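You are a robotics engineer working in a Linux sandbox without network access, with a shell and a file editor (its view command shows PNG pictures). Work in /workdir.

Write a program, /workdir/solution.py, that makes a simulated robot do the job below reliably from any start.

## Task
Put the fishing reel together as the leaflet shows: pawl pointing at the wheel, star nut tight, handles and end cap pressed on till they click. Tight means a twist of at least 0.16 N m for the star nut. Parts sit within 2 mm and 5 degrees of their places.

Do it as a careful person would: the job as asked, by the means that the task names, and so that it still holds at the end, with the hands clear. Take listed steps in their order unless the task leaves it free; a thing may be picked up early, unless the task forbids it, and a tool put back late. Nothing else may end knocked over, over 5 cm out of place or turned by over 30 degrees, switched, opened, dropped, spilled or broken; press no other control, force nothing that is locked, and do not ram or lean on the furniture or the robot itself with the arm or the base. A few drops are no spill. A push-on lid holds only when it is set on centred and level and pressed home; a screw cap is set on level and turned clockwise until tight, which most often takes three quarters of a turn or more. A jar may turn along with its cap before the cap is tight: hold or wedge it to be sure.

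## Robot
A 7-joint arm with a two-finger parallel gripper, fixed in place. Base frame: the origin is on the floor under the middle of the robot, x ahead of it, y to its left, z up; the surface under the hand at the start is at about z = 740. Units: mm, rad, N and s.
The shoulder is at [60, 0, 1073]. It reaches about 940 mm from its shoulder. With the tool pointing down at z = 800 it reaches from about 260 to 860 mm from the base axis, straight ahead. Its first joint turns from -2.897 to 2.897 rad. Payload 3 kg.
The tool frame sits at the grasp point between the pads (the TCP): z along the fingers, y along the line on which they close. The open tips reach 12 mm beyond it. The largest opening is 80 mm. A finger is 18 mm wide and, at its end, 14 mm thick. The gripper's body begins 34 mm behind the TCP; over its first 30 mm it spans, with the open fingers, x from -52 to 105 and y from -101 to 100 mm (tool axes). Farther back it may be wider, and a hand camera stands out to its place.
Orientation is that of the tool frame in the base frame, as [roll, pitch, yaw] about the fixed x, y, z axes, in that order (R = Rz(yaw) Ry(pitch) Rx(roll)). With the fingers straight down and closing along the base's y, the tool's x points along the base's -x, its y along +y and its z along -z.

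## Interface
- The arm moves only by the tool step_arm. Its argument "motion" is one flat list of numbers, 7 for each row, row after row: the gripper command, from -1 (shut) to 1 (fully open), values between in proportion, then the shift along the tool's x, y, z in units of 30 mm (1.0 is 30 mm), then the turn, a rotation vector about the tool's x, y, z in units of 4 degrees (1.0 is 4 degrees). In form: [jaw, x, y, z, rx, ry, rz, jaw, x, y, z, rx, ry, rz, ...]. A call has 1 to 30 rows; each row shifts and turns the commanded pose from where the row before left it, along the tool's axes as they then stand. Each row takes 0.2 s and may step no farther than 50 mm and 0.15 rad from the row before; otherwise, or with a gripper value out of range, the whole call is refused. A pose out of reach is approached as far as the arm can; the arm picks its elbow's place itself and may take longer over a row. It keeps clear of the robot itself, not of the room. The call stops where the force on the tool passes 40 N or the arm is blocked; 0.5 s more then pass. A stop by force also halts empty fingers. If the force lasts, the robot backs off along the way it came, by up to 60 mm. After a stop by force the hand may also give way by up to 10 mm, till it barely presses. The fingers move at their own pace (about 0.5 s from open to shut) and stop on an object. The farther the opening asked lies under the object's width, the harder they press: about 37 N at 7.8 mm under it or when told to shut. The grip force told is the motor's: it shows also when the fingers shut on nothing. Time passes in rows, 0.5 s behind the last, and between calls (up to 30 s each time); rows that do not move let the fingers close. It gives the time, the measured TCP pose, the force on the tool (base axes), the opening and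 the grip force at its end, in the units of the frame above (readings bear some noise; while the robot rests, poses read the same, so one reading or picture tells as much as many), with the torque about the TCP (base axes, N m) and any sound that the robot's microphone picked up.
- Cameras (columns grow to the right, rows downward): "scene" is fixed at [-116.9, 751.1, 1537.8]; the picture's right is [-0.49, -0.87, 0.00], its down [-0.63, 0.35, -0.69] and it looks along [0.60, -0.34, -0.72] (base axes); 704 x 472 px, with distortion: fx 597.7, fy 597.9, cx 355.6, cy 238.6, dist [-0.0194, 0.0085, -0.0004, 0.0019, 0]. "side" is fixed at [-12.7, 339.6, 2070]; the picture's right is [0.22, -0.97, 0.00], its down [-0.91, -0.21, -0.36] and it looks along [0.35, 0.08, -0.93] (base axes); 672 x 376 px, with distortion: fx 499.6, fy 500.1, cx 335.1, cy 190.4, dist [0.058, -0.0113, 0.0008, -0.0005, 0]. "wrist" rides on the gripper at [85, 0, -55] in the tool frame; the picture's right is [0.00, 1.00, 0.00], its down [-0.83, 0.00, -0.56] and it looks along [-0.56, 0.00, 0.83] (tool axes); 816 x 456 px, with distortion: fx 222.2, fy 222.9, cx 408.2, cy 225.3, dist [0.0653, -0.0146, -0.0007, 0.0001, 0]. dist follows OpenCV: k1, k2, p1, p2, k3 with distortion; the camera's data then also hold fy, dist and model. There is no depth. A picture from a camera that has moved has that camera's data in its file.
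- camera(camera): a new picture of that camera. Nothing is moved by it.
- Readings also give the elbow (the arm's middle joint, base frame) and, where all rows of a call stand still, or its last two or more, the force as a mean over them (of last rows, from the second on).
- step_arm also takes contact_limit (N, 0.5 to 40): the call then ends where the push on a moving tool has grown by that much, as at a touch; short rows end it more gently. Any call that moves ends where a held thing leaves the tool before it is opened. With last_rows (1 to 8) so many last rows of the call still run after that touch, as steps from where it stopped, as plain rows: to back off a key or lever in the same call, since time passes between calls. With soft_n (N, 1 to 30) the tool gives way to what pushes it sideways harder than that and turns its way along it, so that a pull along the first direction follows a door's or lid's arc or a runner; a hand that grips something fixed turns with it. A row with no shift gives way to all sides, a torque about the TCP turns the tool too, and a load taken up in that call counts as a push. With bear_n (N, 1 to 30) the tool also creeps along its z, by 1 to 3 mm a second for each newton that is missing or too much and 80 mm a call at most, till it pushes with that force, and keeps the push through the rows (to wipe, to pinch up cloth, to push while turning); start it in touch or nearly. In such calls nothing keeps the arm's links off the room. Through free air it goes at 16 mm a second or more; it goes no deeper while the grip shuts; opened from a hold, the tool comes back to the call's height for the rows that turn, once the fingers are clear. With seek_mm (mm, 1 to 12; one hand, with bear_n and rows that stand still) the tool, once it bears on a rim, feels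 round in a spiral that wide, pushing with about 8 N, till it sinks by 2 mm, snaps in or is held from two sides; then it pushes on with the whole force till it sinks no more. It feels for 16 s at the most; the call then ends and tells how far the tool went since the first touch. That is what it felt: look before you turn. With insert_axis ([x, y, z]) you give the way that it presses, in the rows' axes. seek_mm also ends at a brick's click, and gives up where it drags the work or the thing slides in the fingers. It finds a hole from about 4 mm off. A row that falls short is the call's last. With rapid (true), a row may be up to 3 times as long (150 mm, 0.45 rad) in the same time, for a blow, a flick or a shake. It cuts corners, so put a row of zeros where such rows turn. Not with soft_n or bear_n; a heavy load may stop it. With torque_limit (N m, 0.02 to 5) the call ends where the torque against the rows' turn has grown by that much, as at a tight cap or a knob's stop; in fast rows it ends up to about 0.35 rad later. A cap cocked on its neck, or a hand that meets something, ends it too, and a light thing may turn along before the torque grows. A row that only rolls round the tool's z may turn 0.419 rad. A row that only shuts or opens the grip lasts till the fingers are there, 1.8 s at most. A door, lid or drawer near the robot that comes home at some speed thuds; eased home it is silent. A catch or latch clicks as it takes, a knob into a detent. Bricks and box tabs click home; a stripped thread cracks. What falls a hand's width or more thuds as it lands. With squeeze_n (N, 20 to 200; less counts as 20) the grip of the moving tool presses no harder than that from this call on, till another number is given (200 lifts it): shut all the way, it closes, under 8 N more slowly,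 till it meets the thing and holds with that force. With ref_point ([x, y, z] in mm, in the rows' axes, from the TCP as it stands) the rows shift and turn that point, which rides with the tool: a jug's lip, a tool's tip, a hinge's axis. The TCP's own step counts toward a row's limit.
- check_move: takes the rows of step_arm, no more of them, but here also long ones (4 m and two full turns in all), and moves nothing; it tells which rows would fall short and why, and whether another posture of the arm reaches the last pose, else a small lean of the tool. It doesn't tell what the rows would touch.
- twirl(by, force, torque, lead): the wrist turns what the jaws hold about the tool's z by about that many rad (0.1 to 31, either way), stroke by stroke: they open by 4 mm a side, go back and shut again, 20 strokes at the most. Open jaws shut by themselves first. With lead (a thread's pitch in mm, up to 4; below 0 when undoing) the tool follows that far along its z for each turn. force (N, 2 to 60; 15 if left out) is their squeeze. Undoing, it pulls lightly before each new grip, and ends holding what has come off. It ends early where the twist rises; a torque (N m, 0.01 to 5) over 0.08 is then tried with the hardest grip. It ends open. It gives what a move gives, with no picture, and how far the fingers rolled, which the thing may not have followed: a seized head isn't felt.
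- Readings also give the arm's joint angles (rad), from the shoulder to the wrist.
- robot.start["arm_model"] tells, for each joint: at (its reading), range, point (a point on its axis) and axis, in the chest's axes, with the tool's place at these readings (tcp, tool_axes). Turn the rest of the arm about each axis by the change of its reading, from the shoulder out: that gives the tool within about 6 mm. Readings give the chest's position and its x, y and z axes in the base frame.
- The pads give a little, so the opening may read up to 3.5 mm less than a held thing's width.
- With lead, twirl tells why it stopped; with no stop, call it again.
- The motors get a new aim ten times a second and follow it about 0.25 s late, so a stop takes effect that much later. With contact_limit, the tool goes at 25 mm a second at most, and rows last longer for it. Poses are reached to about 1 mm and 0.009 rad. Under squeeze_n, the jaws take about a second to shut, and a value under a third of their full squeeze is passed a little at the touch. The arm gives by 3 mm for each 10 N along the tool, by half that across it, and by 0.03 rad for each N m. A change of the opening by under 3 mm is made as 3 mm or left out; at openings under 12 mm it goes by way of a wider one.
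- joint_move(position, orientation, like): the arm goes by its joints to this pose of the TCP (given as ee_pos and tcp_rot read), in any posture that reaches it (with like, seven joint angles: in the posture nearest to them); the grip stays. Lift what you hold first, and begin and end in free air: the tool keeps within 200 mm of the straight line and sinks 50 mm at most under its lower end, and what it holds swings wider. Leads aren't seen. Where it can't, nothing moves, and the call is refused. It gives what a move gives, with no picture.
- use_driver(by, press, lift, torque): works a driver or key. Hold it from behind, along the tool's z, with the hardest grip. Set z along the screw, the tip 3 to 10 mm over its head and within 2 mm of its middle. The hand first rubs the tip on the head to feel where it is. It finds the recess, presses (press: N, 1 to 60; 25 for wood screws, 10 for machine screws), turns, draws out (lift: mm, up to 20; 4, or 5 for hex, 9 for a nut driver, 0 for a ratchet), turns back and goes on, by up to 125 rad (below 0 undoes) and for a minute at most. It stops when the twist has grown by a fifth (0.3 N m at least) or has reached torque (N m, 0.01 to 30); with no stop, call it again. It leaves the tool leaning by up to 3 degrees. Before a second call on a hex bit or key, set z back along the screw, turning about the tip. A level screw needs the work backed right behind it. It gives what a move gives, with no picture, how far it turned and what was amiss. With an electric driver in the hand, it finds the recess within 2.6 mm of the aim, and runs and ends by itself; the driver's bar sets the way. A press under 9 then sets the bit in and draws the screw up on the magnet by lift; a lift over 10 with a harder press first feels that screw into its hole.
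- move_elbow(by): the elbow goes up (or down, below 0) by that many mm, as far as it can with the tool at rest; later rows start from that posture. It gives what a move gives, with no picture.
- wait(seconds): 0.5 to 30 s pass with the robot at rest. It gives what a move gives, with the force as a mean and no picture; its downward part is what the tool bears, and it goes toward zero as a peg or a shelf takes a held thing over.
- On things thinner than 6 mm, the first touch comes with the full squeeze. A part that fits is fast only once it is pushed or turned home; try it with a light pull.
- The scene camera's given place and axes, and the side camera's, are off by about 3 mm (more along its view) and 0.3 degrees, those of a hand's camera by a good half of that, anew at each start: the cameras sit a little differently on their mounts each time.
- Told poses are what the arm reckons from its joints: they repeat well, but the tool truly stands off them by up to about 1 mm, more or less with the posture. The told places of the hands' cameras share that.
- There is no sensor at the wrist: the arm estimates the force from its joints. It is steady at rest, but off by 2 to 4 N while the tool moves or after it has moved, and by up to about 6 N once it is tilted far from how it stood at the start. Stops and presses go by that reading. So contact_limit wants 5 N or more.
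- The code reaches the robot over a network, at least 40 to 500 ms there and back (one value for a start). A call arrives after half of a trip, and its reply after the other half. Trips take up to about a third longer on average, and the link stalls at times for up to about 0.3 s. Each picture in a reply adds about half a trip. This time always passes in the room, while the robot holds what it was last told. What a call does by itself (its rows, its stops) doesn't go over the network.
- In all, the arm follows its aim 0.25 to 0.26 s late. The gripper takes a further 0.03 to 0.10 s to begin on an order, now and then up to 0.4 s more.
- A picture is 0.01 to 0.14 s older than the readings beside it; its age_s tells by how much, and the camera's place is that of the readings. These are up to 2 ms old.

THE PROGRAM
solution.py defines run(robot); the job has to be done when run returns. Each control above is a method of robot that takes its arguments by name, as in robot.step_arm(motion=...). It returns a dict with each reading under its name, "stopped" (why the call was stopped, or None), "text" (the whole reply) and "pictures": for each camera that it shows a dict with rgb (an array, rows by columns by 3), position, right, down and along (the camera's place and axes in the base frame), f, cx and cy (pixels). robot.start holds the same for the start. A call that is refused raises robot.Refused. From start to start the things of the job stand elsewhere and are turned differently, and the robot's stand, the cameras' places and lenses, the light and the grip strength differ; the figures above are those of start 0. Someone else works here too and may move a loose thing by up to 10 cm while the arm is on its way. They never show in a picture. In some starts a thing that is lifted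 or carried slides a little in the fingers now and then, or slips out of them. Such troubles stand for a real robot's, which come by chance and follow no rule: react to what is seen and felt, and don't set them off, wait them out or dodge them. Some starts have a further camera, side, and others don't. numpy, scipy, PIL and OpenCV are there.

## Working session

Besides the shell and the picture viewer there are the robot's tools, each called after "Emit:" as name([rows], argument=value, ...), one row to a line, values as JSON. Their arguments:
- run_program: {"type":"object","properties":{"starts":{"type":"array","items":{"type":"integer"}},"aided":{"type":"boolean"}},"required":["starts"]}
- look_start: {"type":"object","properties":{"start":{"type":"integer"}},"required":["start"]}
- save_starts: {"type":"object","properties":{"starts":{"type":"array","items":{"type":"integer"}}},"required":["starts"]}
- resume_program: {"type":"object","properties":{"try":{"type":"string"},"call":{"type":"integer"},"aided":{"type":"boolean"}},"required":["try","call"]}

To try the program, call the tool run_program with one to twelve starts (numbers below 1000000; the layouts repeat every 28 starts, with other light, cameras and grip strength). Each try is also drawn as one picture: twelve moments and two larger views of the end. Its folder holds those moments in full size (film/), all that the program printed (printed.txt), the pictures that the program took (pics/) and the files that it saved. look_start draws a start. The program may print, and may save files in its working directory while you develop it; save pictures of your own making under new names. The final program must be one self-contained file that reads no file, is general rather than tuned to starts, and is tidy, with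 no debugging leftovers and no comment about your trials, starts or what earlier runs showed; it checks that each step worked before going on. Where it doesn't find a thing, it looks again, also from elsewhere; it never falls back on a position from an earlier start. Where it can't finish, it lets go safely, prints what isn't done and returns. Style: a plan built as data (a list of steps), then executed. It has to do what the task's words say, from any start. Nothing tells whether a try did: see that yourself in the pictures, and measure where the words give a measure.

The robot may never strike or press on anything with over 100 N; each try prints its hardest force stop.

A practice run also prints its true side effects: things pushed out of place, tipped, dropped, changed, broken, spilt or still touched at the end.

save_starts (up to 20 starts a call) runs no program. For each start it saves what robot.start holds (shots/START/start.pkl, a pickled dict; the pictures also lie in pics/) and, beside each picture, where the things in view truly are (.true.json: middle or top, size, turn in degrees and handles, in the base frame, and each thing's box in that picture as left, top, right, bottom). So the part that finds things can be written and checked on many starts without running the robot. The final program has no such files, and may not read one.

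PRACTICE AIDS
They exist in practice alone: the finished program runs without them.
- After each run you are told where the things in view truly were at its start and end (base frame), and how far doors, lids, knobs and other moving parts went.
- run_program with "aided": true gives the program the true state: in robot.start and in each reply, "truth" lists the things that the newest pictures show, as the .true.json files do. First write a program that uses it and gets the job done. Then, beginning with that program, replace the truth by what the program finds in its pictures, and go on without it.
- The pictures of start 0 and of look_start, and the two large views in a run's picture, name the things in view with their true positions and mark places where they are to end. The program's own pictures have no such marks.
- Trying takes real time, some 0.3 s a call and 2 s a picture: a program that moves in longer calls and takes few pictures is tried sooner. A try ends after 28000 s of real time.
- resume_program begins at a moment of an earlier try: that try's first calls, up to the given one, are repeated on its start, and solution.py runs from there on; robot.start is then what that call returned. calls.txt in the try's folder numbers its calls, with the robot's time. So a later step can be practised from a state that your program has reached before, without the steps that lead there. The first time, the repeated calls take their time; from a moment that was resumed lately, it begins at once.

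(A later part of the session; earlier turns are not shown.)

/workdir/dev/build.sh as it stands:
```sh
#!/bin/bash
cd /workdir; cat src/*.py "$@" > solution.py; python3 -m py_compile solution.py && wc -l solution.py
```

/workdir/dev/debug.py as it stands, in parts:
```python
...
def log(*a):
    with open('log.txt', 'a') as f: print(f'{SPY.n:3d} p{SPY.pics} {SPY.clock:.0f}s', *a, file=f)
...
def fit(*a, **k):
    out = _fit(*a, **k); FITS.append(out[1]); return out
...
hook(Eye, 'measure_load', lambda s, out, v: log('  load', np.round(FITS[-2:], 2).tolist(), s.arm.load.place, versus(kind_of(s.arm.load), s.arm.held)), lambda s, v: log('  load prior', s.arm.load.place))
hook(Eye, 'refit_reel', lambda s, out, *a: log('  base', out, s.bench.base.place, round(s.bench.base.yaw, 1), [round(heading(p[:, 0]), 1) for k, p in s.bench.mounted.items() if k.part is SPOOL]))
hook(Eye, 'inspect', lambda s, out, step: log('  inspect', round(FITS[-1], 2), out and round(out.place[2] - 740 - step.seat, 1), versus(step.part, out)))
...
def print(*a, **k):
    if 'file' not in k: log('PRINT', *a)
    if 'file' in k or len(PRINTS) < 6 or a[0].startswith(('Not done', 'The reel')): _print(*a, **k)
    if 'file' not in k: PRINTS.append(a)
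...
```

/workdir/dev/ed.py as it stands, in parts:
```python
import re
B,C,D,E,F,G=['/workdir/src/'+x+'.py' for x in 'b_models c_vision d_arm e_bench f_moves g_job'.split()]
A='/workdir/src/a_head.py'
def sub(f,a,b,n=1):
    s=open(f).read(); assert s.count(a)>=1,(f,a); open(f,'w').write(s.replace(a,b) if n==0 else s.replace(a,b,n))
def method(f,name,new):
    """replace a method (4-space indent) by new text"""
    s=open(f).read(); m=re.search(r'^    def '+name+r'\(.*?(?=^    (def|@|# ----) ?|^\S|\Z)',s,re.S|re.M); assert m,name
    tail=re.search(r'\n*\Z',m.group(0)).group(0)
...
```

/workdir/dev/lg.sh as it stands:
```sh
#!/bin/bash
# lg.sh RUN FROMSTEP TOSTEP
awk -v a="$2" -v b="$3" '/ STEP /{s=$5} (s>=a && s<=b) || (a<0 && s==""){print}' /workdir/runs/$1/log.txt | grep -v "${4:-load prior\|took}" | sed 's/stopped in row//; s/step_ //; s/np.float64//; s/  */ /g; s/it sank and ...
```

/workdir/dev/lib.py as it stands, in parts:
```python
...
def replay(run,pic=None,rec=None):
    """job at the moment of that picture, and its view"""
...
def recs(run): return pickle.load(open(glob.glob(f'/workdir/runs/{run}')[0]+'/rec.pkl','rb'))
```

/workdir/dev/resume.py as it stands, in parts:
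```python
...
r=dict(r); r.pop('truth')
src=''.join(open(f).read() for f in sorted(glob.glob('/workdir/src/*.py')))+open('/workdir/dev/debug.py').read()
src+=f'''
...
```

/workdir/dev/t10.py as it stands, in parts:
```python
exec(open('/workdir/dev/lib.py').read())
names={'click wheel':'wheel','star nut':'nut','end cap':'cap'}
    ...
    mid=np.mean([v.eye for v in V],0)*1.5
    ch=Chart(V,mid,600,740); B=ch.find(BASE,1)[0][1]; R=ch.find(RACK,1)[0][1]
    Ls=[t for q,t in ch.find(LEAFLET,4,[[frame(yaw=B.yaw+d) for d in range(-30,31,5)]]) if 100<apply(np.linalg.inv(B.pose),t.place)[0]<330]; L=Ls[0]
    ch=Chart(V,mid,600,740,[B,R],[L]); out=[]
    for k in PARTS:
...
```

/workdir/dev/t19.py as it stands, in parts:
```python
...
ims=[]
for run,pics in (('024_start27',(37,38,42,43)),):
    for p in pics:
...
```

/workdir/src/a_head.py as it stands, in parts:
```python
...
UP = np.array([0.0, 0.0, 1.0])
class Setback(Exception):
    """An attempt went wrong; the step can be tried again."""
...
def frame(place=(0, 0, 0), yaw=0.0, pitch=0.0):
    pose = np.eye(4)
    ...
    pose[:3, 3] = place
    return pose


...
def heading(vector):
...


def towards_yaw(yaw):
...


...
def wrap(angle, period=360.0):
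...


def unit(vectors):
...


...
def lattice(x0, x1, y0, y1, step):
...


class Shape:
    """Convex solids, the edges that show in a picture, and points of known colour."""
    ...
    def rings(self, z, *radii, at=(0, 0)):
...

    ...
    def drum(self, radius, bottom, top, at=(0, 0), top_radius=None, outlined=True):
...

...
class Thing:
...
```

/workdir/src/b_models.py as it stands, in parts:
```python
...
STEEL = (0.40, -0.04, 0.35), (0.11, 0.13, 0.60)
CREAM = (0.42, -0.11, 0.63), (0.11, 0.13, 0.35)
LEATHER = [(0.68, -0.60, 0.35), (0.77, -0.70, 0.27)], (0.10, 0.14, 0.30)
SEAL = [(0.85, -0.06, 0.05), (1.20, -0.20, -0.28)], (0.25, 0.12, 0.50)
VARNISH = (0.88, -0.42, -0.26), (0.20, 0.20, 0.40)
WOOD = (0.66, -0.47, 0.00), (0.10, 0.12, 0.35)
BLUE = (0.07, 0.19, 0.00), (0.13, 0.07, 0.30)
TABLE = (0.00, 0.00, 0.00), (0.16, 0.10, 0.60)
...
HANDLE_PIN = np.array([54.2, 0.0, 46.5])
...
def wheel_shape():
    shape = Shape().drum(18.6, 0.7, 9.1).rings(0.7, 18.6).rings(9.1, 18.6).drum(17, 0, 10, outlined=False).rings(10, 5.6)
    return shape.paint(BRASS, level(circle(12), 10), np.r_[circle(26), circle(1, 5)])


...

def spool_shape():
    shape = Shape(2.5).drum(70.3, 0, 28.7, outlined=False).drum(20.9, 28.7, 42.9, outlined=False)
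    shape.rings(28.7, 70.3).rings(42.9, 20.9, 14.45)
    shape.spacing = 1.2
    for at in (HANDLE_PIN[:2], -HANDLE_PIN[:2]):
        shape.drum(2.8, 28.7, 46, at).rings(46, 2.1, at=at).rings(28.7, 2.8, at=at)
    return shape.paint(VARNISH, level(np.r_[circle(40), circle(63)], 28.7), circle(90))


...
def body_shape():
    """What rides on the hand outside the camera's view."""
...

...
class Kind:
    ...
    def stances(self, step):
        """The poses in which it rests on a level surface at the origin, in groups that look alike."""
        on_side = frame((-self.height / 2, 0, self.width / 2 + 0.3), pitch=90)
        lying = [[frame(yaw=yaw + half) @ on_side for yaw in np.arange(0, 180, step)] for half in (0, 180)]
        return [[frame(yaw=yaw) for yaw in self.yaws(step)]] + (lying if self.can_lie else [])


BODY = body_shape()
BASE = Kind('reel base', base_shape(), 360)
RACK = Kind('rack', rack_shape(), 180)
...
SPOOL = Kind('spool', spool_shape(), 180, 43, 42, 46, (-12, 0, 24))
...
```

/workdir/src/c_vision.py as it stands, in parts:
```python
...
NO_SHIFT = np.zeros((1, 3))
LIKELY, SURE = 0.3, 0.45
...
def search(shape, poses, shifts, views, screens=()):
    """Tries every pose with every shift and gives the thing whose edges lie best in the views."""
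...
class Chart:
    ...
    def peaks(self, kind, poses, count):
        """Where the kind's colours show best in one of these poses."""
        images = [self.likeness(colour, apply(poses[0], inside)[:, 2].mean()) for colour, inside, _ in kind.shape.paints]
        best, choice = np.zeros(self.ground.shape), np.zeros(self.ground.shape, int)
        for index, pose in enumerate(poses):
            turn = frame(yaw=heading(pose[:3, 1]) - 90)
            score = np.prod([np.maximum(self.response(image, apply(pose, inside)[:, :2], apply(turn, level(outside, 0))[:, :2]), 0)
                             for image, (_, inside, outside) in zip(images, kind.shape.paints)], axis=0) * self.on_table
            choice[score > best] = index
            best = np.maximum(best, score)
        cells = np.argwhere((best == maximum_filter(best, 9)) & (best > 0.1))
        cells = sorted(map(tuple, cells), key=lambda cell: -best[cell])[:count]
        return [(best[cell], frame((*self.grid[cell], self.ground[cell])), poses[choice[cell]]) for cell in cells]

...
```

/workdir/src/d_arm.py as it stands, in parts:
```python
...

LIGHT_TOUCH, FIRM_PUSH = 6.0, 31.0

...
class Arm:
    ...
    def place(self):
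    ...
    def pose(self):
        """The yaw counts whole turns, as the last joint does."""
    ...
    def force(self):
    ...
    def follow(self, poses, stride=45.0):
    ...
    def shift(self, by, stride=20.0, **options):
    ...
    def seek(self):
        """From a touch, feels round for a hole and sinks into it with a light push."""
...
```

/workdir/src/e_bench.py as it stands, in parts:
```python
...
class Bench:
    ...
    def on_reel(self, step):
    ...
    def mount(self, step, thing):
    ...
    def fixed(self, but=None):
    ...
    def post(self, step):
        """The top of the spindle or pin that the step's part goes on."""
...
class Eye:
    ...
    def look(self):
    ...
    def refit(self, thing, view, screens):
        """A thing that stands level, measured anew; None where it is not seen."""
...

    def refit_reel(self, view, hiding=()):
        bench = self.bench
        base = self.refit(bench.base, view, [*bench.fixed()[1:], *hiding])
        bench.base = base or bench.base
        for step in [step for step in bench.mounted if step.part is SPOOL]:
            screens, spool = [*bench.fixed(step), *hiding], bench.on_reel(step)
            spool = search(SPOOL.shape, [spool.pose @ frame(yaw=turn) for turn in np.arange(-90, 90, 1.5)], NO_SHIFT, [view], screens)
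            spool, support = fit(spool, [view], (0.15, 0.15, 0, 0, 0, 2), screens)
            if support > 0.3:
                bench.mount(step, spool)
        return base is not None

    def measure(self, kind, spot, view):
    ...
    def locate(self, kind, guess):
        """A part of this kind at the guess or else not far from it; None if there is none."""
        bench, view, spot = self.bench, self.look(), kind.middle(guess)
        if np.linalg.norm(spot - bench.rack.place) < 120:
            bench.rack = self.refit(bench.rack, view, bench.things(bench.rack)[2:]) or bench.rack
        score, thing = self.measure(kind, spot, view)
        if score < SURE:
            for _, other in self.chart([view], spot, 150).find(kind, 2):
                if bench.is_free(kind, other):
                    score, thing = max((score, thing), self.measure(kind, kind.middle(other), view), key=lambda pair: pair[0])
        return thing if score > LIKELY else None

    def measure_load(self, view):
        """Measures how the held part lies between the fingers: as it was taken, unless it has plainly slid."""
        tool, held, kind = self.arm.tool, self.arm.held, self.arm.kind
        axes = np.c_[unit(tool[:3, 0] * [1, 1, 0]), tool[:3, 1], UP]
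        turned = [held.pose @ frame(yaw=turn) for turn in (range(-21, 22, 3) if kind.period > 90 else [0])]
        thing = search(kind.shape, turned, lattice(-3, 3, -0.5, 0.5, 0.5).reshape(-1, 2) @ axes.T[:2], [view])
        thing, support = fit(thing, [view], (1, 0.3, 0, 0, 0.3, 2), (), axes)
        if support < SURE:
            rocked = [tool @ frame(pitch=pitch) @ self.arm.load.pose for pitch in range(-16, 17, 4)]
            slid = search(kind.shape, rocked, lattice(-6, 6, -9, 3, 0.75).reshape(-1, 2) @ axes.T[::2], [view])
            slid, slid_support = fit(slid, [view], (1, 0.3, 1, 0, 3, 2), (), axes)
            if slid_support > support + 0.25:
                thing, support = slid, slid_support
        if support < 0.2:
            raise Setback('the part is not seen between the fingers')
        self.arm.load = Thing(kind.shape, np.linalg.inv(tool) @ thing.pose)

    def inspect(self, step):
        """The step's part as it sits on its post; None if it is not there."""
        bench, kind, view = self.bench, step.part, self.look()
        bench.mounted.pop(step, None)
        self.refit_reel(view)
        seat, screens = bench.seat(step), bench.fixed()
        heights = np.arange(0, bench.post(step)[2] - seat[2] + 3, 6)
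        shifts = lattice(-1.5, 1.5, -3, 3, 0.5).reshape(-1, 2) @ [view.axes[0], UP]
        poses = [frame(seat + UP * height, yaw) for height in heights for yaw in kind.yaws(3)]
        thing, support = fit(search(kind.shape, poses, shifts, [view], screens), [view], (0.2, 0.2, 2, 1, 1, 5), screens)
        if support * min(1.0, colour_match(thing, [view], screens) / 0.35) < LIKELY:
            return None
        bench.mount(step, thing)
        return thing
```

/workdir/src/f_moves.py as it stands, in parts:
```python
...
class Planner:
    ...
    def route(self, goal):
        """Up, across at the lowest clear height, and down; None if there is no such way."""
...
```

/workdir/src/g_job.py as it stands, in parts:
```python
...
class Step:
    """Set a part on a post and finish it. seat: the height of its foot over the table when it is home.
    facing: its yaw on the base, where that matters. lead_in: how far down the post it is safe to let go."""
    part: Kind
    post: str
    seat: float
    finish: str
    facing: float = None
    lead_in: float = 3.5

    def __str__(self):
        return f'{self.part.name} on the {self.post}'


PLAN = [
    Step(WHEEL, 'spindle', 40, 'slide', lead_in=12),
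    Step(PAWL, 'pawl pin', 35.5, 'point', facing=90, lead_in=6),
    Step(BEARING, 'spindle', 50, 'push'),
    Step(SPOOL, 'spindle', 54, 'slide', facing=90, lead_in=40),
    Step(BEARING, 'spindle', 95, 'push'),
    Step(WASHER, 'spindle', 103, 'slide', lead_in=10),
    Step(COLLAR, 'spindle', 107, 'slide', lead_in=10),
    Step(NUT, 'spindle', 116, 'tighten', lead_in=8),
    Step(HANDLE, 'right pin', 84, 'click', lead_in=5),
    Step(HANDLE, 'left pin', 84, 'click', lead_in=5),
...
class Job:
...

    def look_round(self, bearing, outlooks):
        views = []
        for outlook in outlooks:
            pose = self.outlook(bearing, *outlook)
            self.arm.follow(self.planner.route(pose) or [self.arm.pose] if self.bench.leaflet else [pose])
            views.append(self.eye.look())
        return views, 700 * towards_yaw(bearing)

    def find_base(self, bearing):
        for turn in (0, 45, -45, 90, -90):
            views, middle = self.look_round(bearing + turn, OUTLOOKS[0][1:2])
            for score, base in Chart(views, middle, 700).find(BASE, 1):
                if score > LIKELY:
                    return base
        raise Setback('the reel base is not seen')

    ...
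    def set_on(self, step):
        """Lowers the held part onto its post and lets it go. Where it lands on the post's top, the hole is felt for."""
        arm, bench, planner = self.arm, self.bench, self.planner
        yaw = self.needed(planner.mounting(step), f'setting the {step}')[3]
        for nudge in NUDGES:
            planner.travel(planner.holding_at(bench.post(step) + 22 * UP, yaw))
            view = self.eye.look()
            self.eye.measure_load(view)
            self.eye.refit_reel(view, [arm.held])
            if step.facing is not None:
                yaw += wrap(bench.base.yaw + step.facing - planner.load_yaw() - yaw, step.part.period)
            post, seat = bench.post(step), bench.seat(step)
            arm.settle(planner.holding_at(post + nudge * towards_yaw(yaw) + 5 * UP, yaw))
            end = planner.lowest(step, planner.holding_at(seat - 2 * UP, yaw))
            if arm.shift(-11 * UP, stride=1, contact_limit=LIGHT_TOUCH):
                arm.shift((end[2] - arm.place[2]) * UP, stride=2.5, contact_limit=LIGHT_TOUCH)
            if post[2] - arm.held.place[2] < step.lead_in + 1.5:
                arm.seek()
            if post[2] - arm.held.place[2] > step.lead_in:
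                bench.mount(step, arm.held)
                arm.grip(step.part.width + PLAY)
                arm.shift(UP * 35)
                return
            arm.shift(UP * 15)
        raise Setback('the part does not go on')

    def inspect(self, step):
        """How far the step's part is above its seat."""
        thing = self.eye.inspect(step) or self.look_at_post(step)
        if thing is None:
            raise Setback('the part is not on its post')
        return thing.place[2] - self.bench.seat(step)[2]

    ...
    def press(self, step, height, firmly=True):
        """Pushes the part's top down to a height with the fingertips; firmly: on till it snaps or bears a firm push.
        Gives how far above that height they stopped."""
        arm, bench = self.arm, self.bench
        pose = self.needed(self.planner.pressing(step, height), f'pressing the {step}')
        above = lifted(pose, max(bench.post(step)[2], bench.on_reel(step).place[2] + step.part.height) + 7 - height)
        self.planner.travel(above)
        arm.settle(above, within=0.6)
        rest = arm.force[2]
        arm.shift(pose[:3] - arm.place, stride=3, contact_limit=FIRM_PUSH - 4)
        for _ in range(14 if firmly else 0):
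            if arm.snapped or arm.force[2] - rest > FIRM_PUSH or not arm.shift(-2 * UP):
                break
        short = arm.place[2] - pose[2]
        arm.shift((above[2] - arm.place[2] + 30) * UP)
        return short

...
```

```bash
cd /workdir && python3 - <<'EOF'
exec(open('/workdir/dev/ed.py').read())
sub(B,"Shape().drum(18.6, 0.7, 9.1).rings(0.7, 18.6).rings(9.1, 18.6).drum(17, 0, 10, outlined=False).rings(10, 5.6)","Shape().drum(18.5, 0, 9.8, outlined=False).rings(0.3, 19.1).rings(9.8, 18.5, 6)")
sub(B,"WOOD = (0.66, -0.47, 0.00), (0.10, 0.12, 0.35)","WOOD = (0.66, -0.44, 0.00), (0.12, 0.14, 0.55)")
sub(B,"BLUE = (0.07, 0.19, 0.00), (0.13, 0.07, 0.30)","BLUE = (0.14, 0.18, -0.12), (0.14, 0.07, 0.50)")
sub(B,"(0.11, 0.13, 0.35)","(0.11, 0.13, 0.42)")
sub(B,"(0.10, 0.14, 0.30)","(0.10, 0.14, 0.40)")
sub(B,"on_side = frame((-self.height / 2, 0, self.width / 2 + 0.3), pitch=90)","on_side = frame((-self.height / 2, 0, self.width / 2 - 0.4), pitch=87.5)")
sub(B,'''def spool_shape():''','''def pin_shape(shape, at):
    """Adds one of the spool's pins."""
    return shape.drum(2.8, 28.7, 46, at).rings(46, 2.1, at=at).rings(28.7, 2.8, at=at)


def spool_shape():''')
sub(B,"        shape.drum(2.8, 28.7, 46, at).rings(46, 2.1, at=at).rings(28.7, 2.8, at=at)\n","        pin_shape(shape, at)\n")
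sub(B,"BODY = body_shape()\n","BODY, PIN = body_shape(), pin_shape(Shape(), HANDLE_PIN[:2])\n")
sub(C,"cells = np.argwhere((best == maximum_filter(best, 9)) & (best > 0.1))","best **= 1 / len(images)\n        cells = np.argwhere((best == maximum_filter(best, 9)) & (best > 0.1))")
method(E,'measure_load','''
    def measure_load(self, view):
        """Measures how the held part lies between the fingers: much as it was taken, unless it has plainly slid."""
        tool, held, kind = self.arm.tool, self.arm.held, self.arm.kind
        axes = np.c_[unit(tool[:3, 0] * [1, 1, 0]), tool[:3, 1], UP]
        turned = [held.pose @ frame(yaw=turn) for turn in (range(-21, 22, 3) if kind.period > 90 else [0])]
        thing = search(kind.shape, turned, lattice(-2, 2, -1.5, 1, 0.5).reshape(-1, 2) @ axes.T[::2], [view])
        thing, support = fit(thing, [view], (1, 0.3, 0.3, 0, 0.3, 2), (), axes)
        if support < SURE:
            rocked = [tool @ frame(pitch=pitch) @ self.arm.load.pose for pitch in range(-16, 17, 4)]
            slid = search(kind.shape, rocked, lattice(-6, 6, -9, 3, 0.75).reshape(-1, 2) @ axes.T[::2], [view])
            slid, slid_support = fit(slid, [view], (1, 0.3, 1, 0, 3, 2), (), axes)
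            if slid_support > support + 0.25:
                thing, support = slid, slid_support
        if support < 0.2:
            raise Setback('the part is not seen between the fingers')
        self.arm.load = Thing(kind.shape, np.linalg.inv(tool) @ thing.pose)
''')
EOF
cat > dev/t21.py <<'EOF'
exec(open('/workdir/dev/lib.py').read())
for run in ('024_start27','024_start5','024_start23'):
    o=[]
    for r in recs(run):
        if r['tag']=='look' and r['step'] is not None and r['step']>=4 and r['pic']<52:
            j,v=replay(run,r['pic']); b=j.bench; T=[t for t in r['truth'] if 'spool' in t['name']]
            if not T or np.hypot(*(j.arm.place-b.base.place)[:2])>90: continue
            sp=b.on_reel(PLAN[3]); scr=b.fixed(PLAN[3])[:9]+([j.arm.held] if j.arm.load else [])
            pin=search(PIN,[sp.pose@frame(yaw=t) for t in np.arange(0,360,1.5)],NO_SHIFT,[v],scr); pin,q=fit(pin,[v],(.15,.15,0,0,0,2),scr)
            o.append(f"p{r['pic']}s{r['step']}t{j.arm.pose[4]:.0f} {q:.2f}/{wrap(pin.yaw-T[0]['yaw'],180):.1f}")
    print(run,' | '.join(o))
EOF
python3 dev/t21.py; sed -i 's/Chart(V,mid,600,740)/Chart(V,mid,600)/; s/Chart(V,mid,600,740,/Chart(V,mid,600,/' dev/t10.py; (python3 dev/t10.py > /tmp/a.txt & python3 dev/t11.py > /tmp/b.txt; wait); cat /tmp/a.txt /tmp/b.txt | cut -c1-330
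```

```text
024_start27 p21s4t-0 0.75/-1.3 | p22s4t0 0.75/-0.4 | p23s4t1 0.62/0.1 | p25s5t-0 0.75/0.0 | p26s5t0 0.76/-0.4 | p28s6t-0 0.65/-0.1 | p29s6t0 0.71/-0.3 | p31s7t1 0.75/-0.0 | p32s7t1 0.77/-0.6 | p33s7t0 0.77/0.3 | p36s8t55 0.36/-0.3 | p37s8t55 0.26/16.0 | p38s8t-0 0.80/0.5 | p39s8t0 0.55/-1.2 | p41s9t55 0.39/1.2 | p42s9t54 0.23/50.5 | p43s9t0 0.48/7.4 | p44s9t-0 0.42/-9.7 | p45s9t-0 0.36/-9.6 | p49s9t38 0.38/-9.2 | p50s9t38 0.45/8.9 | p51s9t37 0.47/9.5
024_start5 p24s4t24 0.76/-0.3 | p25s4t24 0.82/-0.2 | p26s4t24 0.80/0.6 | p27s4t37 0.80/0.2 | p29s5t24 0.78/0.6 | p30s5t24 0.78/0.4 | p33s6t0 0.71/0.6 | p34s6t0 0.75/0.3 | p36s7t0 0.66/0.6 | p37s7t0 0.75/0.0 | p38s7t0 0.73/0.5 | p43s8t55 0.52/0.3 | p44s8t46 0.35/-59.1 | p45s8t0 0.52/0.8 | p46s8t-0 0.31/-59.8
024_start23 p25s4t0 0.44/0.1 | p26s4t-0 0.49/0.5 | p28s5t0 0.64/0.5 | p29s5t0 0.57/0.2 | p31s6t4 0.64/0.7 | p32s6t5 0.73/0.2 | p34s7t-0 0.46/0.1 | p35s7t0 0.64/0.6 | p36s7t-0 0.64/0.1 | p39s8t55 0.64/0.6 | p40s8t55 0.36/34.8 | p41s8t0 0.35/-59.7 | p42s8t-0 0.33/8.2 | p45s8t55 0.35/-58.7 | p46s8t46 0.38/7.5 | p47s8t45 0.40/8.7 | p48s8t46 0.31/8.9 | p49s8t-0 0.38/6.9 | p50s8t0 0.38/8.3 | p51s8t0 0.42/8.3
0 [128.  10.] -4 spo 62:0,18X|whe 83:1,28X|paw 81:0,23X|bea 52:2,48:3,35X,20X|was 65:1,29X|col 75:1,19X|nut 72:0,27X|han 81:1,79:1,30XU,30X|cap 72:1,53XL 12
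1 [160.   6.] 0 spo 66:3,17X|whe 85:1,20X|paw 80:1,19X|bea 49:2,47:4,32X,13X|was 64:1,35X|col 78:1,27X|nut 87:1,24X|han 76:2,76:2,74X,39X|cap 72:2,44XL 13
2 [ 143. -100.] 3 spo 69:0,18X|whe 83:2,32X|paw 84:1|bea 44:1,43:2,32X,18X|was 30X,25X|col 89:1,26X|nut 95:2,26X|han 80:0,78:1,62X,54X|cap 75:1,42XL 11
3 [159.  14.] -1 spo 67:2,12X|whe 82:1,32X|paw 84:1|bea 44:4,36:3,28X,16X|was 35X,35:10|col 87:1,33X|nut 84:1,31X|han 79:2,77:2,46XU,42X|cap 71:1,48XL 12
4 [162.  -3.] 0 spo 61:1,13X|whe 84:3,29X|paw 84:1,20X|bea 54:3,46:4,26X,16X|was 62:2,31X|col 91:2,26X|nut 81:4,29X|han 83:2,77:2,49X,44X|cap 79:2,44XL 12
5 [153. -87.] 3 spo 63:2,15X|whe 58:0,25X|paw 76:1|bea 36:3,34:2,34X,18X|was 25X,24X|col 89:1,27X|nut 86:2,30X|han 72:1,72:0,49X,44X|cap 76:0,42XL 12
6 [157. -62.] 1 spo 61:1,19X|whe 57:2,27X|paw 75:1|bea 37:1,37:1,31X,14X|was 46:1,29X|col 75:1,29X|nut 82:0,27X|han 77:1,77:1,66XU,36X|cap 77:0,48XL 12
7 [126.  89.] 7 spo 81:1,14X|whe 80:0,21X|paw 84:0,21X|bea 42:1,42:0,29X,17X|was 64:0,30X|col 86:1,23X|nut 78:1,29X|han 77:2,69XU,67:4,40X|cap 72:1,52XL 12
8 [153.  11.] 0 spo 50:1,19X|whe 47:2,25X|paw 80:2|bea 53:3,42:3,30X,18X|was 54:1,27X|col 65:1,24X|nut 82:1,32X|han 73:1,67:1,34XU,34X|cap 65:1,42XL 11
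9 [147. -36.] 0 spo 61:3,15X|whe 72:3,26X|paw 80:2,20X|bea 43:6,39:4,29X,24X|was 34X,30X|col 79:6,24X|nut 77:3,28X|han 76:3,73:2,48X,37X|cap 73:3,39XL 12
10 [130.  48.] 6 spo 49:3,16X|whe 50:2,28X|paw 70:2,18X|bea 42:3,31:2,26X,22X|was 57:4,25X|col 44:2,21X|nut 63:3,33X|han 71:3,67:3,41X,32XU|cap 76:3,47XL 12
11 [129.  97.] -2 spo 71:0,12X|whe 79:1,26X|paw 90:0,21X|bea 53:2,44:2,27X,17X|was 48:8,33X|col 87:1,17X|nut 83:1,27X|han 76:1,70:1,65XU,43X|cap 77:1,41XL 12
spool 81/1.1 88/0.9 64/1.4 66/0.6 78/0.6 93/0.7 61/2.3 79/1.7 68/0.7 84/1.5 74/0.6 86/1.0 
    FALSE []
wheel 56/0.4 56/1.0 64/1.6 75/0.9 62/0.3 63/1.2 49/1.7 50/2.6 51/1.3 54/0.9 60/0.6 56/0.8 63/1.4 
    FALSE ['spool23', 'spool25', 'spool21', 'spool26']
pawl 84/0.8 88/1.7 86/0.9 86/1.2 87/2.2 83/1.0 89/1.2 87/1.2 71/1.4 82/0.4 89/1.4 84/0.6 74/0.6 
    FALSE ['bearing21']
bearing 93/0.9 90/1.1 92/1.2 94/1.1 48/2.6/L32v30 94/1.8/L28v30 85/1.7 93/1.1 86/0.7 75/1.6 86/0.4 77/0.8 89/2.5 94/2.7 93/2.3/L28v28 78/3.1/L26v28 96/1.7 90/1.4 94/0.9 93/1.0 91/1.4 91/1.6 93/1.6 93/1.7 81/0.1 73/1.3 84/0.6 75/1.2 90/0.5 81/1.1 
    FALSE []
washer 90/1.3/L29v27 92/1.0/L27v27 80/1.6 80/0.9 83/0.7/L28v26 77/0.8/L27v26 92/2.3/L28v27 90/3.4/L26v27 91/1.4 91/1.2 89/1.1/L27v27 84/1.4/L27v27 87/0.5 84/1.7/L2v0 
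    FALSE []
collar 75/1.4 82/1.5 83/0.6 79/0.9 73/2.3 84/2.4 74/0.9 82/0.8 73/1.4 81/1.5 78/0.7 85/1.8 85/2.0 
    FALSE ['nut23']
nut 50/1.9 61/1.3 87/1.0 92/1.4 93/0.8 95/1.1 94/1.4 92/2.1 94/0.8 94/0.5 91/1.3 95/1.4 92/0.7 96/1.5 92/0.9 91/1.6 
    FALSE ['collar22']
handle 68/1.5 67/0.7 75/0.9 71/1.2 61/1.3 69/1.1 59/1.7 76/1.5 66/1.0 79/1.1 67/0.5 82/0.8 81/1.6 81/1.2 79/1.2 71/1.2 72/1.3 73/1.2 80/0.8 73/1.0/y2 82/1.6 76/1.1 71/1.4 60/0.3 73/0.9 72/1.0 79/0.6 77/1.0 70/1.3 67/0.7 68/1.2 
    FALSE ['nut28', 'nut23', 'nut26', 'bearing22', 'nut20', 'nut22']
cap 81/1.6 82/0.6 75/1.4 78/1.4 80/0.7 84/1.4 75/1.6 80/1.0 71/2.1 75/2.1 80/1.1 84/1.5 76/0.8 84/0.7 73/1.7 
    FALSE ['bearing35', 'washer30', 'wheel31', 'spool33', 'wheel25', 'spool34', 'wheel33', 'washer32', 'spool40', 'wheel29', 'bearing31', 'washer34', 'spool27', 'wheel25', 'spool31']
157 149.76628708839417
```

```bash
cd /workdir && python3 - <<'EOF'
exec(open('/workdir/dev/ed.py').read())
method(E,'refit_reel','''
    def refit_reel(self, view, hiding=()):
        """Measures the base anew, and the spool's turn wherever one of its pins shows plainly."""
        bench = self.bench
        bench.base = self.refit(bench.base, view, [*bench.fixed()[1:], *hiding]) or bench.base
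        for step in [step for step in bench.mounted if step.part is SPOOL]:
            screens, spool = [*bench.fixed(step), *hiding], bench.on_reel(step)
            pin = search(PIN, [spool.pose @ frame(yaw=turn) for turn in np.arange(0, 360, 1.5)], NO_SHIFT, [view], screens)
            pin, support = fit(pin, [view], (0.15, 0.15, 0, 0, 0, 2), screens)
            if support > 0.56:
                bench.mount(step, Thing(spool.shape, spool.pose @ frame(yaw=wrap(pin.yaw - spool.yaw, 180))))
''')
sub(E,"return thing if score > LIKELY else None","return thing if score > 0.38 else None")
sub(E,"shifts = lattice(-1.5, 1.5, -3, 3, 0.5).reshape(-1, 2) @ [view.axes[0], UP]","shifts = lattice(-2, 2, -3, 3, 0.5).reshape(-1, 2) @ [view.axes[0], UP]")
method(G,'look_round','''
    def look_round(self, bearing, outlooks):
        """Pictures from the outlooks. Till the table is known, the hand swings round high over it."""
        arm, views = self.arm, []
        for outlook in outlooks:
            pose = self.outlook(bearing, *outlook)
            if self.bench.leaflet:
                arm.follow(self.planner.route(pose) or [arm.pose])
            else:
                swing = np.linspace(heading(arm.place), heading(pose), int(abs(heading(pose) - heading(arm.place)) / 50) + 2)
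                arm.follow([*(self.outlook(via, 470) for via in swing[1:-1]), pose])
            views.append(self.eye.look())
        return views, 700 * towards_yaw(bearing)
''')
sub(G,"for turn in (0, 45, -45, 90, -90):","for turn in (0, -35, 35, 70, -70):")
sub(G,'''            if post[2] - arm.held.place[2] < step.lead_in + 1.5:
                arm.seek()
            if post[2] - arm.held.place[2] > step.lead_in:
''','''            if self.sunk(step) < step.lead_in:
                arm.seek()
            if self.sunk(step) < min(step.lead_in, 10):
                arm.shift(-10 * UP, stride=1, contact_limit=2 * LIGHT_TOUCH)
            if self.sunk(step) > min(step.lead_in, 10):
''')
sub(G,'''    def inspect(self, step):''','''    def sunk(self, step):
        """How far down its post the held part is."""
        return self.bench.post(step)[2] - self.arm.held.place[2]

    def inspect(self, step):''')
sub(G,'''        for _ in range(14 if firmly else 0):
            if arm.snapped or arm.force[2] - rest > FIRM_PUSH or not arm.shift(-2 * UP):
                break
''','''        for _ in range(30 if firmly else 0):
            enough = FIRM_PUSH if arm.place[2] > pose[2] + 0.5 else FIRM_PUSH - 6
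            if arm.snapped or arm.force[2] - rest > enough or arm.place[2] < pose[2] - 3 or not arm.shift(-2 * UP):
                break
''')
sub(G,"contact_limit=FIRM_PUSH - 4","contact_limit=FIRM_PUSH - 7")
sub(D,"6.0, 31.0","6.0, 34.0")
s=open(G).read()
for a,b in (("lead_in=12","lead_in=35"),("lead_in=40","lead_in=65"),("103, 'slide', lead_in=10","103, 'slide', lead_in=30"),("107, 'slide', lead_in=10","107, 'slide', lead_in=26"),("lead_in=8","lead_in=10"),("lead_in=5","lead_in=10"),("lead_in: float = 3.5","lead_in: float = 4.0"),("lead_in: how far down the post it is safe to let go","lead_in: how far down the post it goes without a firm push")):
    assert a in s,a; s=s.replace(a,b)
open(G,'w').write(s)
sub('/workdir/dev/debug.py',"log('  base', out, s.bench","log('  base', s.bench")
sub('/workdir/dev/debug.py',"[round(heading(p[:, 0]), 1) for","[float(round(heading(p[:, 0]), 1)) for")
EOF
dev/build.sh dev/debug.py
```

```text
1602 solution.py
```

Emit:
run_program(starts=[40,44,33,54,36,45], aided=true)

```text
start 40: the program ran to its end; ended at 836 s after 438 calls; force stops 0; side effects: none; picture: runs/025_start40/film.png
truly, at the start (base frame, mm): toothed click wheel middle [651.0, 227.0, 745.0], turned 49.0 degrees; ball bearing middle [740.0, 290.0, 759.0], turned -90.0 degrees; wooden spool middle [704.0, -322.0, 763.0], turned 95.0 degrees; ball bearing middle [740.0, 190.0, 759.0], turned -90.0 degrees; leather drag washer middle [754.0, 245.0, 757.0], turned -84.0 degrees; black drag collar middle [824.0, 97.0, 744.0], turned -89.0 degrees; red pawl middle [573.0, 80.0, 746.0], turned 158.0 degrees; star nut middle [474.0, 265.0, 746.0], turned 32.0 degrees; brass end cap middle [660.0, -177.0, 749.0], turned -70.0 degrees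; cream handle middle [600.0, -200.0, 751.0], turned 100.0 degrees; cream handle middle [462.0, -247.0, 751.0], turned 19.0 degrees
truly, at the end (base frame, mm): toothed click wheel middle [699.0, 20.0, 785.0], turned 29.0 degrees; ball bearing middle [700.0, 20.0, 839.0], turned -45.0 degrees; wooden spool middle [700.0, 21.0, 818.0], turned 98.0 degrees; ball bearing middle [700.0, 21.0, 794.0], turned -91.0 degrees; leather drag washer middle [700.0, 20.0, 845.0], turned -161.0 degrees; black drag collar middle [700.0, 20.0, 851.0], turned -92.0 degrees; red pawl middle [700.0, -15.0, 782.0], turned -90.0 degrees; star nut middle [700.0, 20.0, 863.0], turned 10.0 degrees; brass end cap middle [660.0, -177.0, 749.0], turned -70.0 degrees; cream handle middle [744.0, -13.0, 839.0], turned -77.0 degrees; cream handle middle [690.0, -36.0, 839.0], turned -107.0 degrees
spool on the spindle: the part slipped out of the fingers
handle on the right pin: the part has not clicked home
handle on the right pin: the part is not on its post
handle on the right pin: the part has not clicked home
handle on the right pin: the part has not clicked home
handle on the right pin: the part has not clicked home
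Not done: handle on the right pin, handle on the left pin, end cap on the spindle
clock 835.5 real 686 cpu 78

start 44: the program ran to its end; ended at 427 s after 194 calls; force stops 0; side effects: none; picture: runs/025_start44/film.png
truly, at the start (base frame, mm): toothed click wheel middle [392.0, 452.0, 745.0], turned 148.0 degrees; ball bearing middle [429.0, 688.0, 758.0], turned -46.0 degrees; wooden spool middle [781.0, 274.0, 763.0], turned 63.0 degrees; ball bearing middle [495.0, 622.0, 759.0], turned -45.0 degrees; leather drag washer middle [463.0, 660.0, 757.0], turned -46.0 degrees; black drag collar middle [385.0, 598.0, 744.0], turned -163.0 degrees; red pawl middle [475.0, 425.0, 746.0], turned 114.0 degrees; star nut middle [295.0, 429.0, 746.0], turned 59.0 degrees; brass end cap middle [646.0, 240.0, 749.0], turned -43.0 degrees; cream handle middle [666.0, 180.0, 751.0], turned -59.0 degrees; cream handle middle [547.0, 152.0, 751.0], turned 107.0 degrees
truly, at the end (base frame, mm): toothed click wheel middle [587.0, 474.0, 785.0], turned 128.0 degrees; ball bearing middle [429.0, 688.0, 758.0], turned -46.0 degrees; wooden spool middle [781.0, 274.0, 763.0], turned 63.0 degrees; ball bearing middle [495.0, 622.0, 759.0], turned -45.0 degrees; leather drag washer middle [463.0, 660.0, 757.0], turned -46.0 degrees; black drag collar middle [385.0, 598.0, 744.0], turned -163.0 degrees; red pawl middle [517.0, 376.0, 745.0], turned -62.0 degrees; star nut middle [295.0, 429.0, 746.0], turned 59.0 degrees; brass end cap middle [646.0, 240.0, 749.0], turned -43.0 degrees; cream handle middle [666.0, 180.0, 751.0], turned -59.0 degrees; cream handle middle [547.0, 152.0, 751.0], turned 107.0 degrees
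pawl on the pawl pin: the part slipped out of the fingers
pawl on the pawl pin: no pawl is seen
pawl on the pawl pin: no pawl is seen
pawl on the pawl pin: no pawl is seen
pawl on the pawl pin: no pawl is seen
pawl on the pawl pin: no pawl is seen
Not done: pawl on the pawl pin, bearing on the spindle, spool on the spindle, bearing on the spindle, washer on the spindle, collar on the spindle, star nut on the spindle, handle on the right pin, handle on the left pin, end cap on the spindle
clock 427.1 real 276 cpu 64

start 33: the program ran to its end; ended at 1400 s after 625 calls; force stops 0; side effects: none; picture: runs/025_start33/film.png
truly, at the start (base frame, mm): toothed click wheel middle [712.0, 249.0, 745.0], turned -58.0 degrees; ball bearing middle [790.0, 390.0, 759.0], turned -90.0 degrees; wooden spool middle [783.0, -123.0, 763.0], turned -175.0 degrees; ball bearing middle [790.0, 290.0, 759.0], turned -90.0 degrees; leather drag washer middle [790.0, 340.0, 757.0], turned -90.0 degrees; black drag collar middle [610.0, 175.0, 744.0], turned 147.0 degrees; red pawl middle [577.0, 258.0, 746.0], turned -164.0 degrees; star nut middle [617.0, 316.0, 746.0], turned -18.0 degrees; brass end cap middle [583.0, -6.0, 749.0], turned 164.0 degrees; cream handle middle [627.0, -19.0, 751.0], turned -106.0 degrees; cream handle middle [479.0, -52.0, 751.0], turned -136.0 degrees
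truly, at the end (base frame, mm): toothed click wheel middle [750.0, 120.0, 785.0], turned -118.0 degrees; ball bearing middle [750.0, 120.0, 839.0], turned -113.0 degrees; wooden spool middle [750.0, 119.0, 818.0], turned -83.0 degrees; ball bearing middle [750.0, 120.0, 794.0], turned 121.0 degrees; leather drag washer middle [750.0, 121.0, 845.0], turned -95.0 degrees; black drag collar middle [750.0, 120.0, 851.0], turned 158.0 degrees; red pawl middle [750.0, 85.0, 782.0], turned -89.0 degrees; star nut middle [750.0, 120.0, 863.0], turned -50.0 degrees; brass end cap middle [583.0, -6.0, 749.0], turned 164.0 degrees; cream handle middle [744.0, 173.0, 840.0], turned 161.0 degrees; cream handle middle [757.0, 66.0, 840.0], turned -69.0 degrees
bearing on the spindle: the part does not go on
bearing on the spindle: the part does not go on
bearing on the spindle: the part does not go on
handle on the left pin: the part has not clicked home
handle on the left pin: no pose for freeing the handle is in reach
handle on the left pin: no pose for freeing the handle is in reach
Not done: handle on the left pin, end cap on the spindle
clock 1400.2 real 953 cpu 145

start 54: the program ran to its end; ended at 768 s after 401 calls; force stops 0; side effects: none; picture: runs/025_start54/film.png
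truly, at the start (base frame, mm): toothed click wheel middle [465.0, 531.0, 745.0], turned -79.0 degrees; ball bearing middle [424.0, 693.0, 759.0], turned -45.0 degrees; wooden spool middle [816.0, 270.0, 763.0], turned -15.0 degrees; ball bearing middle [495.0, 622.0, 759.0], turned -45.0 degrees; leather drag washer middle [462.0, 669.0, 756.0], turned -46.0 degrees; black drag collar middle [396.0, 477.0, 744.0], turned -149.0 degrees; red pawl middle [245.0, 520.0, 746.0], turned -137.0 degrees; star nut middle [339.0, 564.0, 746.0], turned -14.0 degrees; brass end cap middle [608.0, 267.0, 749.0], turned -26.0 degrees; cream handle middle [667.0, 340.0, 751.0], turned 132.0 degrees; cream handle middle [597.0, 129.0, 751.0], turned 138.0 degrees
truly, at the end (base frame, mm): toothed click wheel middle [587.0, 474.0, 785.0], turned -170.0 degrees; ball bearing middle [587.0, 474.0, 839.0], turned -79.0 degrees; wooden spool middle [587.0, 474.0, 817.0], turned -47.0 degrees; ball bearing middle [587.0, 474.0, 794.0], turned -63.0 degrees; leather drag washer middle [586.0, 474.0, 845.0], turned -125.0 degrees; black drag collar middle [586.0, 474.0, 851.0], turned -155.0 degrees; red pawl middle [612.0, 450.0, 782.0], turned -46.0 degrees; star nut middle [587.0, 474.0, 863.0], turned -19.0 degrees; brass end cap middle [587.0, 474.0, 880.0], turned -28.0 degrees; cream handle middle [551.0, 513.0, 840.0], turned 160.0 degrees; cream handle middle [624.0, 434.0, 840.0], turned -82.0 degrees
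washer on the spindle: the fingers landed on something beside the washer
washer on the spindle: the fingers landed on something beside the washer
washer on the spindle: the fingers landed on something beside the washer
The reel is put together.
clock 767.9 real 547 cpu 64

start 36: the simulator could not run this start; take another

start 45: the program ran to its end; ended at 575 s after 284 calls; force stops 1, the hardest at 40 N; side effects: none; picture: runs/025_start45/film.png
truly, at the start (base frame, mm): toothed click wheel middle [565.0, 138.0, 745.0], turned 146.0 degrees; ball bearing middle [690.0, 290.0, 759.0], turned -90.0 degrees; wooden spool middle [396.0, -61.0, 763.0], turned -169.0 degrees; ball bearing middle [690.0, 190.0, 759.0], turned -90.0 degrees; leather drag washer middle [695.0, 246.0, 756.0], turned -86.0 degrees; black drag collar middle [521.0, 50.0, 744.0], turned 30.0 degrees; red pawl middle [486.0, 184.0, 746.0], turned -114.0 degrees; star nut middle [384.0, 94.0, 746.0], turned 7.0 degrees; brass end cap middle [527.0, -2.0, 749.0], turned 179.0 degrees; cream handle middle [631.0, -133.0, 751.0], turned 44.0 degrees; cream handle middle [702.0, -270.0, 751.0], turned -136.0 degrees
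truly, at the end (base frame, mm): toothed click wheel middle [650.0, 20.0, 785.0], turned 66.0 degrees; ball bearing middle [650.0, 20.0, 838.0], turned -95.0 degrees; wooden spool middle [650.0, 20.0, 817.0], turned -90.0 degrees; ball bearing middle [650.0, 20.0, 794.0], turned -95.0 degrees; leather drag washer middle [637.0, 21.0, 852.0], turned -131.0 degrees; black drag collar middle [521.0, 50.0, 744.0], turned 30.0 degrees; red pawl middle [650.0, -15.0, 782.0], turned -93.0 degrees; star nut middle [384.0, 94.0, 746.0], turned 7.0 degrees; brass end cap middle [527.0, -2.0, 749.0], turned 179.0 degrees; cream handle middle [631.0, -133.0, 751.0], turned 44.0 degrees; cream handle middle [702.0, -270.0, 751.0], turned -136.0 degrees
washer on the spindle: the part is not on its post
washer on the spindle: no washer is seen
washer on the spindle: no washer is seen
washer on the spindle: no washer is seen
washer on the spindle: no washer is seen
washer on the spindle: no washer is seen
Not done: washer on the spindle, collar on the spindle, star nut on the spindle, handle on the right pin, handle on the left pin, end cap on the spindle
clock 574.5 real 410 cpu 82
```

```bash
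cd /workdir && W=170 dev/lg.sh 025_start44 1 1 "load prior\|base" | head -40; echo; W=170 dev/lg.sh 025_start40 3 3 "xxx"; echo;  W=170 dev/lg.sh 025_start45 5 5 "xxx" | head -32
```

```text
 34 p10 79s STEP 1 pawl on the pawl pin
 34 p10 79s plan grasp None (True,)
 34 p10 79s plan grasp None (False,)
 35 p10 79s plan viewing [472.2 428.9 821. 30. 0. ] 
 37 p11 83s measure pawl 0.88 [474.7 424.2 746. ] lean 0 ERR [-0.3 -0.8 -0. ] tilt 0 dyaw -0.0 yaw -111
 37 p11 83s plan grasp None (True,)
 37 p11 83s plan grasp None (False,)
 38 p11 83s plan dragging (array([472.1, 430.1, 763.6, 40. , 0. ]), array([-42.4, -42.4, 0. ])) 
 40 p11 91s [472.4 430.6 764.3] F [0.5 1.5 0.6] w 0.0 12: TOUCH 
 42 p11 97s plan grasp None (True,)
 43 p11 97s plan grasp [429.6 387.7 759.5 114. 0. ] (False,)
 45 p12 102s measure pawl 0.68 [434.4 384.5 746. ] lean 0 ERR [ 0.4 -1.5 0. ] tilt 0 dyaw -0.9 yaw -111
 45 p12 102s plan grasp None (True,)
 46 p12 102s plan grasp [431.9 390.4 759.5 113.1 -0. ] (False,)
 50 p12 109s took w 13.2
 51 p12 109s plan parking [450. 350. 758.8 150. 0.1] 
 53 p12 115s [449.4 350. 758.5] F [ 0.3 0. -0.2] w 13.2 10: TOUCH 
 53 p12 115s release [-166.6 -93.5 -45.8]
 56 p12 118s plan grasp [449.8 349.7 759.2 -30.7 27.8] (True,)
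 58 p13 125s measure pawl 0.81 [454.2 347.4 746. ] lean 0 ERR [0.2 0.4 0. ] tilt 0 dyaw -0.9 yaw -75
 59 p13 125s plan grasp [448.6 350.8 759.5 -30.9 28. ] (True,)
 63 p13 132s took w 13.2
 64 p13 132s plan mounting [616.5 443.1 795.7 134.6 27.8] 
 65 p13 136s [506.6 382.1 848.6] F [ 1. 0.4 -0.7] w 0.0 12: the held thing left the tool ['heard: thud'] 
 65 p13 136s PRINT pawl on the pawl pin: the part slipped out of the fingers
 66 p13 136s plan viewing [616.4 443.2 936.5 30. 0. ] 
 68 p14 139s inspect 0.24 None None
 74 p17 151s sight {'pawl': [[520.0, 370.0, 740.0]]}
 75 p17 151s plan grasp [519.7 369.9 759.1 133.3 28. ] (True,)
 77 p18 158s measure pawl 0.24 [518.7 375.3 746. ] lean 0 ERR [ 1.7 -0.7 1. ] tilt 90 dyaw -20.5 yaw 73
 77 p18 158s measure pawl 0.2 [518.3 375.9 746. ] lean 0 ERR [ 1.3 -0.1 1. ] tilt 90 dyaw -21.3 yaw 73
 84 p21 175s sight {'pawl': [[521.0, 368.0, 741.0]]}
 85 p21 175s plan grasp [520.6 368. 760.2 137.9 28. ] (True,)
 87 p22 182s measure pawl 0.31 [518.6 375. 746. ] lean 0 ERR [ 1.6 -1. 1. ] tilt 90 dyaw -19.8 yaw 73
 87 p22 182s measure pawl 0.3 [518.7 374.7 746. ] lean 0 ERR [ 1.7 -1.3 1. ] tilt 90 dyaw -19.8 yaw 73
 92 p24 197s sight {'pawl': [[518.0, 370.0, 738.0]]}
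 93 p24 197s plan grasp [518.1 370.4 757.7 101.1 28. ] (True,)
 95 p25 203s measure pawl 0.29 [516.7 364.4 746. ] lean 0 ERR [ -0.3 -11.6 1. ] tilt 90 dyaw 118.6 yaw 73
 95 p25 203s measure pawl 0.29 [516.5 364.3 746. ] lean 0 ERR [ -0.5 -11.7 1. ] tilt 90 dyaw 118.6 yaw 73
101 p28 217s sight {'pawl': [[520.0, 369.0, 740.0]]}

116 p19 193s STEP 3 spool on the spindle
116 p19 193s plan grasp None (True,)
116 p19 193s plan grasp None (False,)
117 p19 193s plan grasp [822.7 96.4 753.5 0. -0. ] (True,)
119 p20 200s measure collar 0.69 [822.7 97.9 744.5] lean 0 ERR [-1.3 0.9 0.5] tilt 0
120 p20 200s plan grasp [822.7 97.9 753.5 -0. 0. ] (True,)
124 p20 206s took w 33.0
125 p20 206s plan parking [600. 225. 754. 0. -0.1] 
127 p20 213s [600.5 225.7 754.1] F [ 1.8 1.9 -1.9] w 33.0 10: TOUCH 
127 p20 213s release [ -98. 206.2 -139.9]
130 p20 215s plan grasp [ 703.1 -322.7 786.7 -25. -0. ] (True,)
132 p21 220s measure spool 0.79 [ 703.4 -321.7 763.5] lean 0 ERR [-0.6 0.3 0.5] tilt 0 dyaw -0.6 yaw -85
133 p21 220s plan grasp [ 703.4 -321.7 786. -25.6 -0. ] (True,)
138 p21 228s took w 41.8
139 p21 228s plan mounting [698.5 19.8 849. -30.2 0. ] 
140 p21 231s [ 702.5 -307.4 949.2] F [-1.2 0.6 -0.2] w 0.0 6: the held thing left the tool ['heard: thud'] 
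140 p21 231s PRINT spool on the spindle: the part slipped out of the fingers
141 p21 231s plan viewing [698.9 19.5 926. 0. 0. ] 
143 p22 234s base [699.2 19.4 740. ] 0.0 []
143 p22 234s inspect 0.12 None None
149 p25 248s sight {'spool': [[710.0, -302.0, 741.0]]}
150 p25 248s plan grasp [ 709.8 -301.6 787.2 -9.9 0. ] (True,)
152 p26 255s measure spool 0.86 [ 710.8 -300.7 763.5] lean 0 ERR [-0.2 0.3 0.5] tilt 0 dyaw 0.2 yaw -85
153 p26 255s plan grasp [ 710.8 -300.6 786. -24.8 0. ] (True,)
155 p27 258s measure spool 0.82 [ 710.7 -300.6 763.5] lean 0 ERR [-0.3 0.4 0.5] tilt 0 dyaw 0.1 yaw -85
156 p27 258s plan grasp [ 710.7 -300.6 786. -24.9 -0. ] (True,)
160 p27 265s took w 41.8
161 p27 265s plan mounting [699.1 19.4 849. -30.2 -0.2] 
163 p28 269s load prior [-0.2 0. 45.8]
163 p28 269s load [0.82, 0.79] [-0.5 -0.3 45.6] [698.9 19.5 925.7] lean 0 ERR [-0.1 -0.5 0.7] tilt 0 dyaw 0.6 yaw 90
163 p28 269s base [698.7 19.4 740. ] 0.1 []
166 p28 278s [698.8 19.6 879.3] F [ 0.9 2.2 -6.6] w 41.8 19: TOUCH 
166 p28 278s seek from [ 0. -0.3 -46.3]
167 p28 290s [699.6 18.6 845.2] F [ 0.2 -0.5 -4.2] w 41.8 3: SANK 
167 p28 290s release [ 1.2 -1.4 -80.4]
170 p29 292s base [698.9 19.4 740. ] 0.0 []
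170 p29 292s inspect 0.76 0.6 [700.2 20.2 818.1] lean 0 ERR [-0.8 0.2 0.1] tilt 0 dyaw -0.1 yaw 89

143 p22 262s STEP 5 washer on the spindle
143 p22 262s plan grasp None (True,)
143 p22 262s plan grasp None (False,)
144 p22 262s plan viewing [694.9 246.2 793.5 0. 0. ] 
146 p23 267s measure washer 0.9 [695.1 246.4 756.1] lean 26 ERR [0.1 0.4 0.1] tilt 26
147 p23 267s plan grasp [695.1 249.9 766. 90.7 -26.3] (True,)
149 p24 272s measure washer 0.8 [694.9 245.7 756. ] lean 25 ERR [-0.1 -0.3 -0. ] tilt 26
150 p24 272s plan grasp [694.9 249.1 766.2 89.6 -25.5] (True,)
154 p24 279s took w 28.8
155 p24 279s plan mounting [647.4 19.6 856.1 10. -0.2] 
157 p25 284s load prior [-1.5 0. 13.1]
157 p25 284s load [0.79, 0.73] [-3.6 0. 13.2] [650.2 20.3 903.9] lean 0 ERR [ 2.2 0.3 -0.1] tilt 0
157 p25 284s base [648.7 19.8 740. ] -0.3 [89.9]
159 p25 289s [644.9 19.3 892.3] F [-1.6 -0.3 1.7] w 28.8 8: TOUCH 
159 p25 289s seek from [-0.2 0.1 -0.9]
160 p25 299s [636.1 18.9 862.3] F [-0.7 -1. 2.2] w 28.2 3: SANK 
160 p25 299s release [ -9.1 -0.3 -30.9]
163 p26 301s base [647.4 20. 740. ] -0.2 [93.7]
163 p26 301s inspect 0.32 None None
164 p26 301s plan viewing [647.4 20. 926. 0. 0. ] 
166 p27 305s base [648.8 20. 740. ] -0.2 [93.7]
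166 p27 305s inspect 0.19 None None
166 p27 305s PRINT washer on the spindle: the part is not on its post
167 p27 305s plan viewing [648.8 20. 926. 0. 0. ] 
169 p28 308s base [649. 20.2 740. ] -0.2 [93.7]
169 p28 308s inspect 0.21 None None
175 p31 319s sight {'washer': [[705.0, 303.0, 746.0]]}
175 p31 319s plan grasp None (True,)
175 p31 319s plan grasp None (False,)
176 p31 319s plan viewing [705. 302.6 793.1 30. 0. ] 
178 p32 327s measure washer 0.17 [691. 295. 760.3] lean 21 ERR [ 54. 274. -91.7] tilt 67
178 p32 327s measure washer 0.2 [671. 287.7 760.6] lean 31 ERR [ 34. 266.7 -91.4] tilt 67
```

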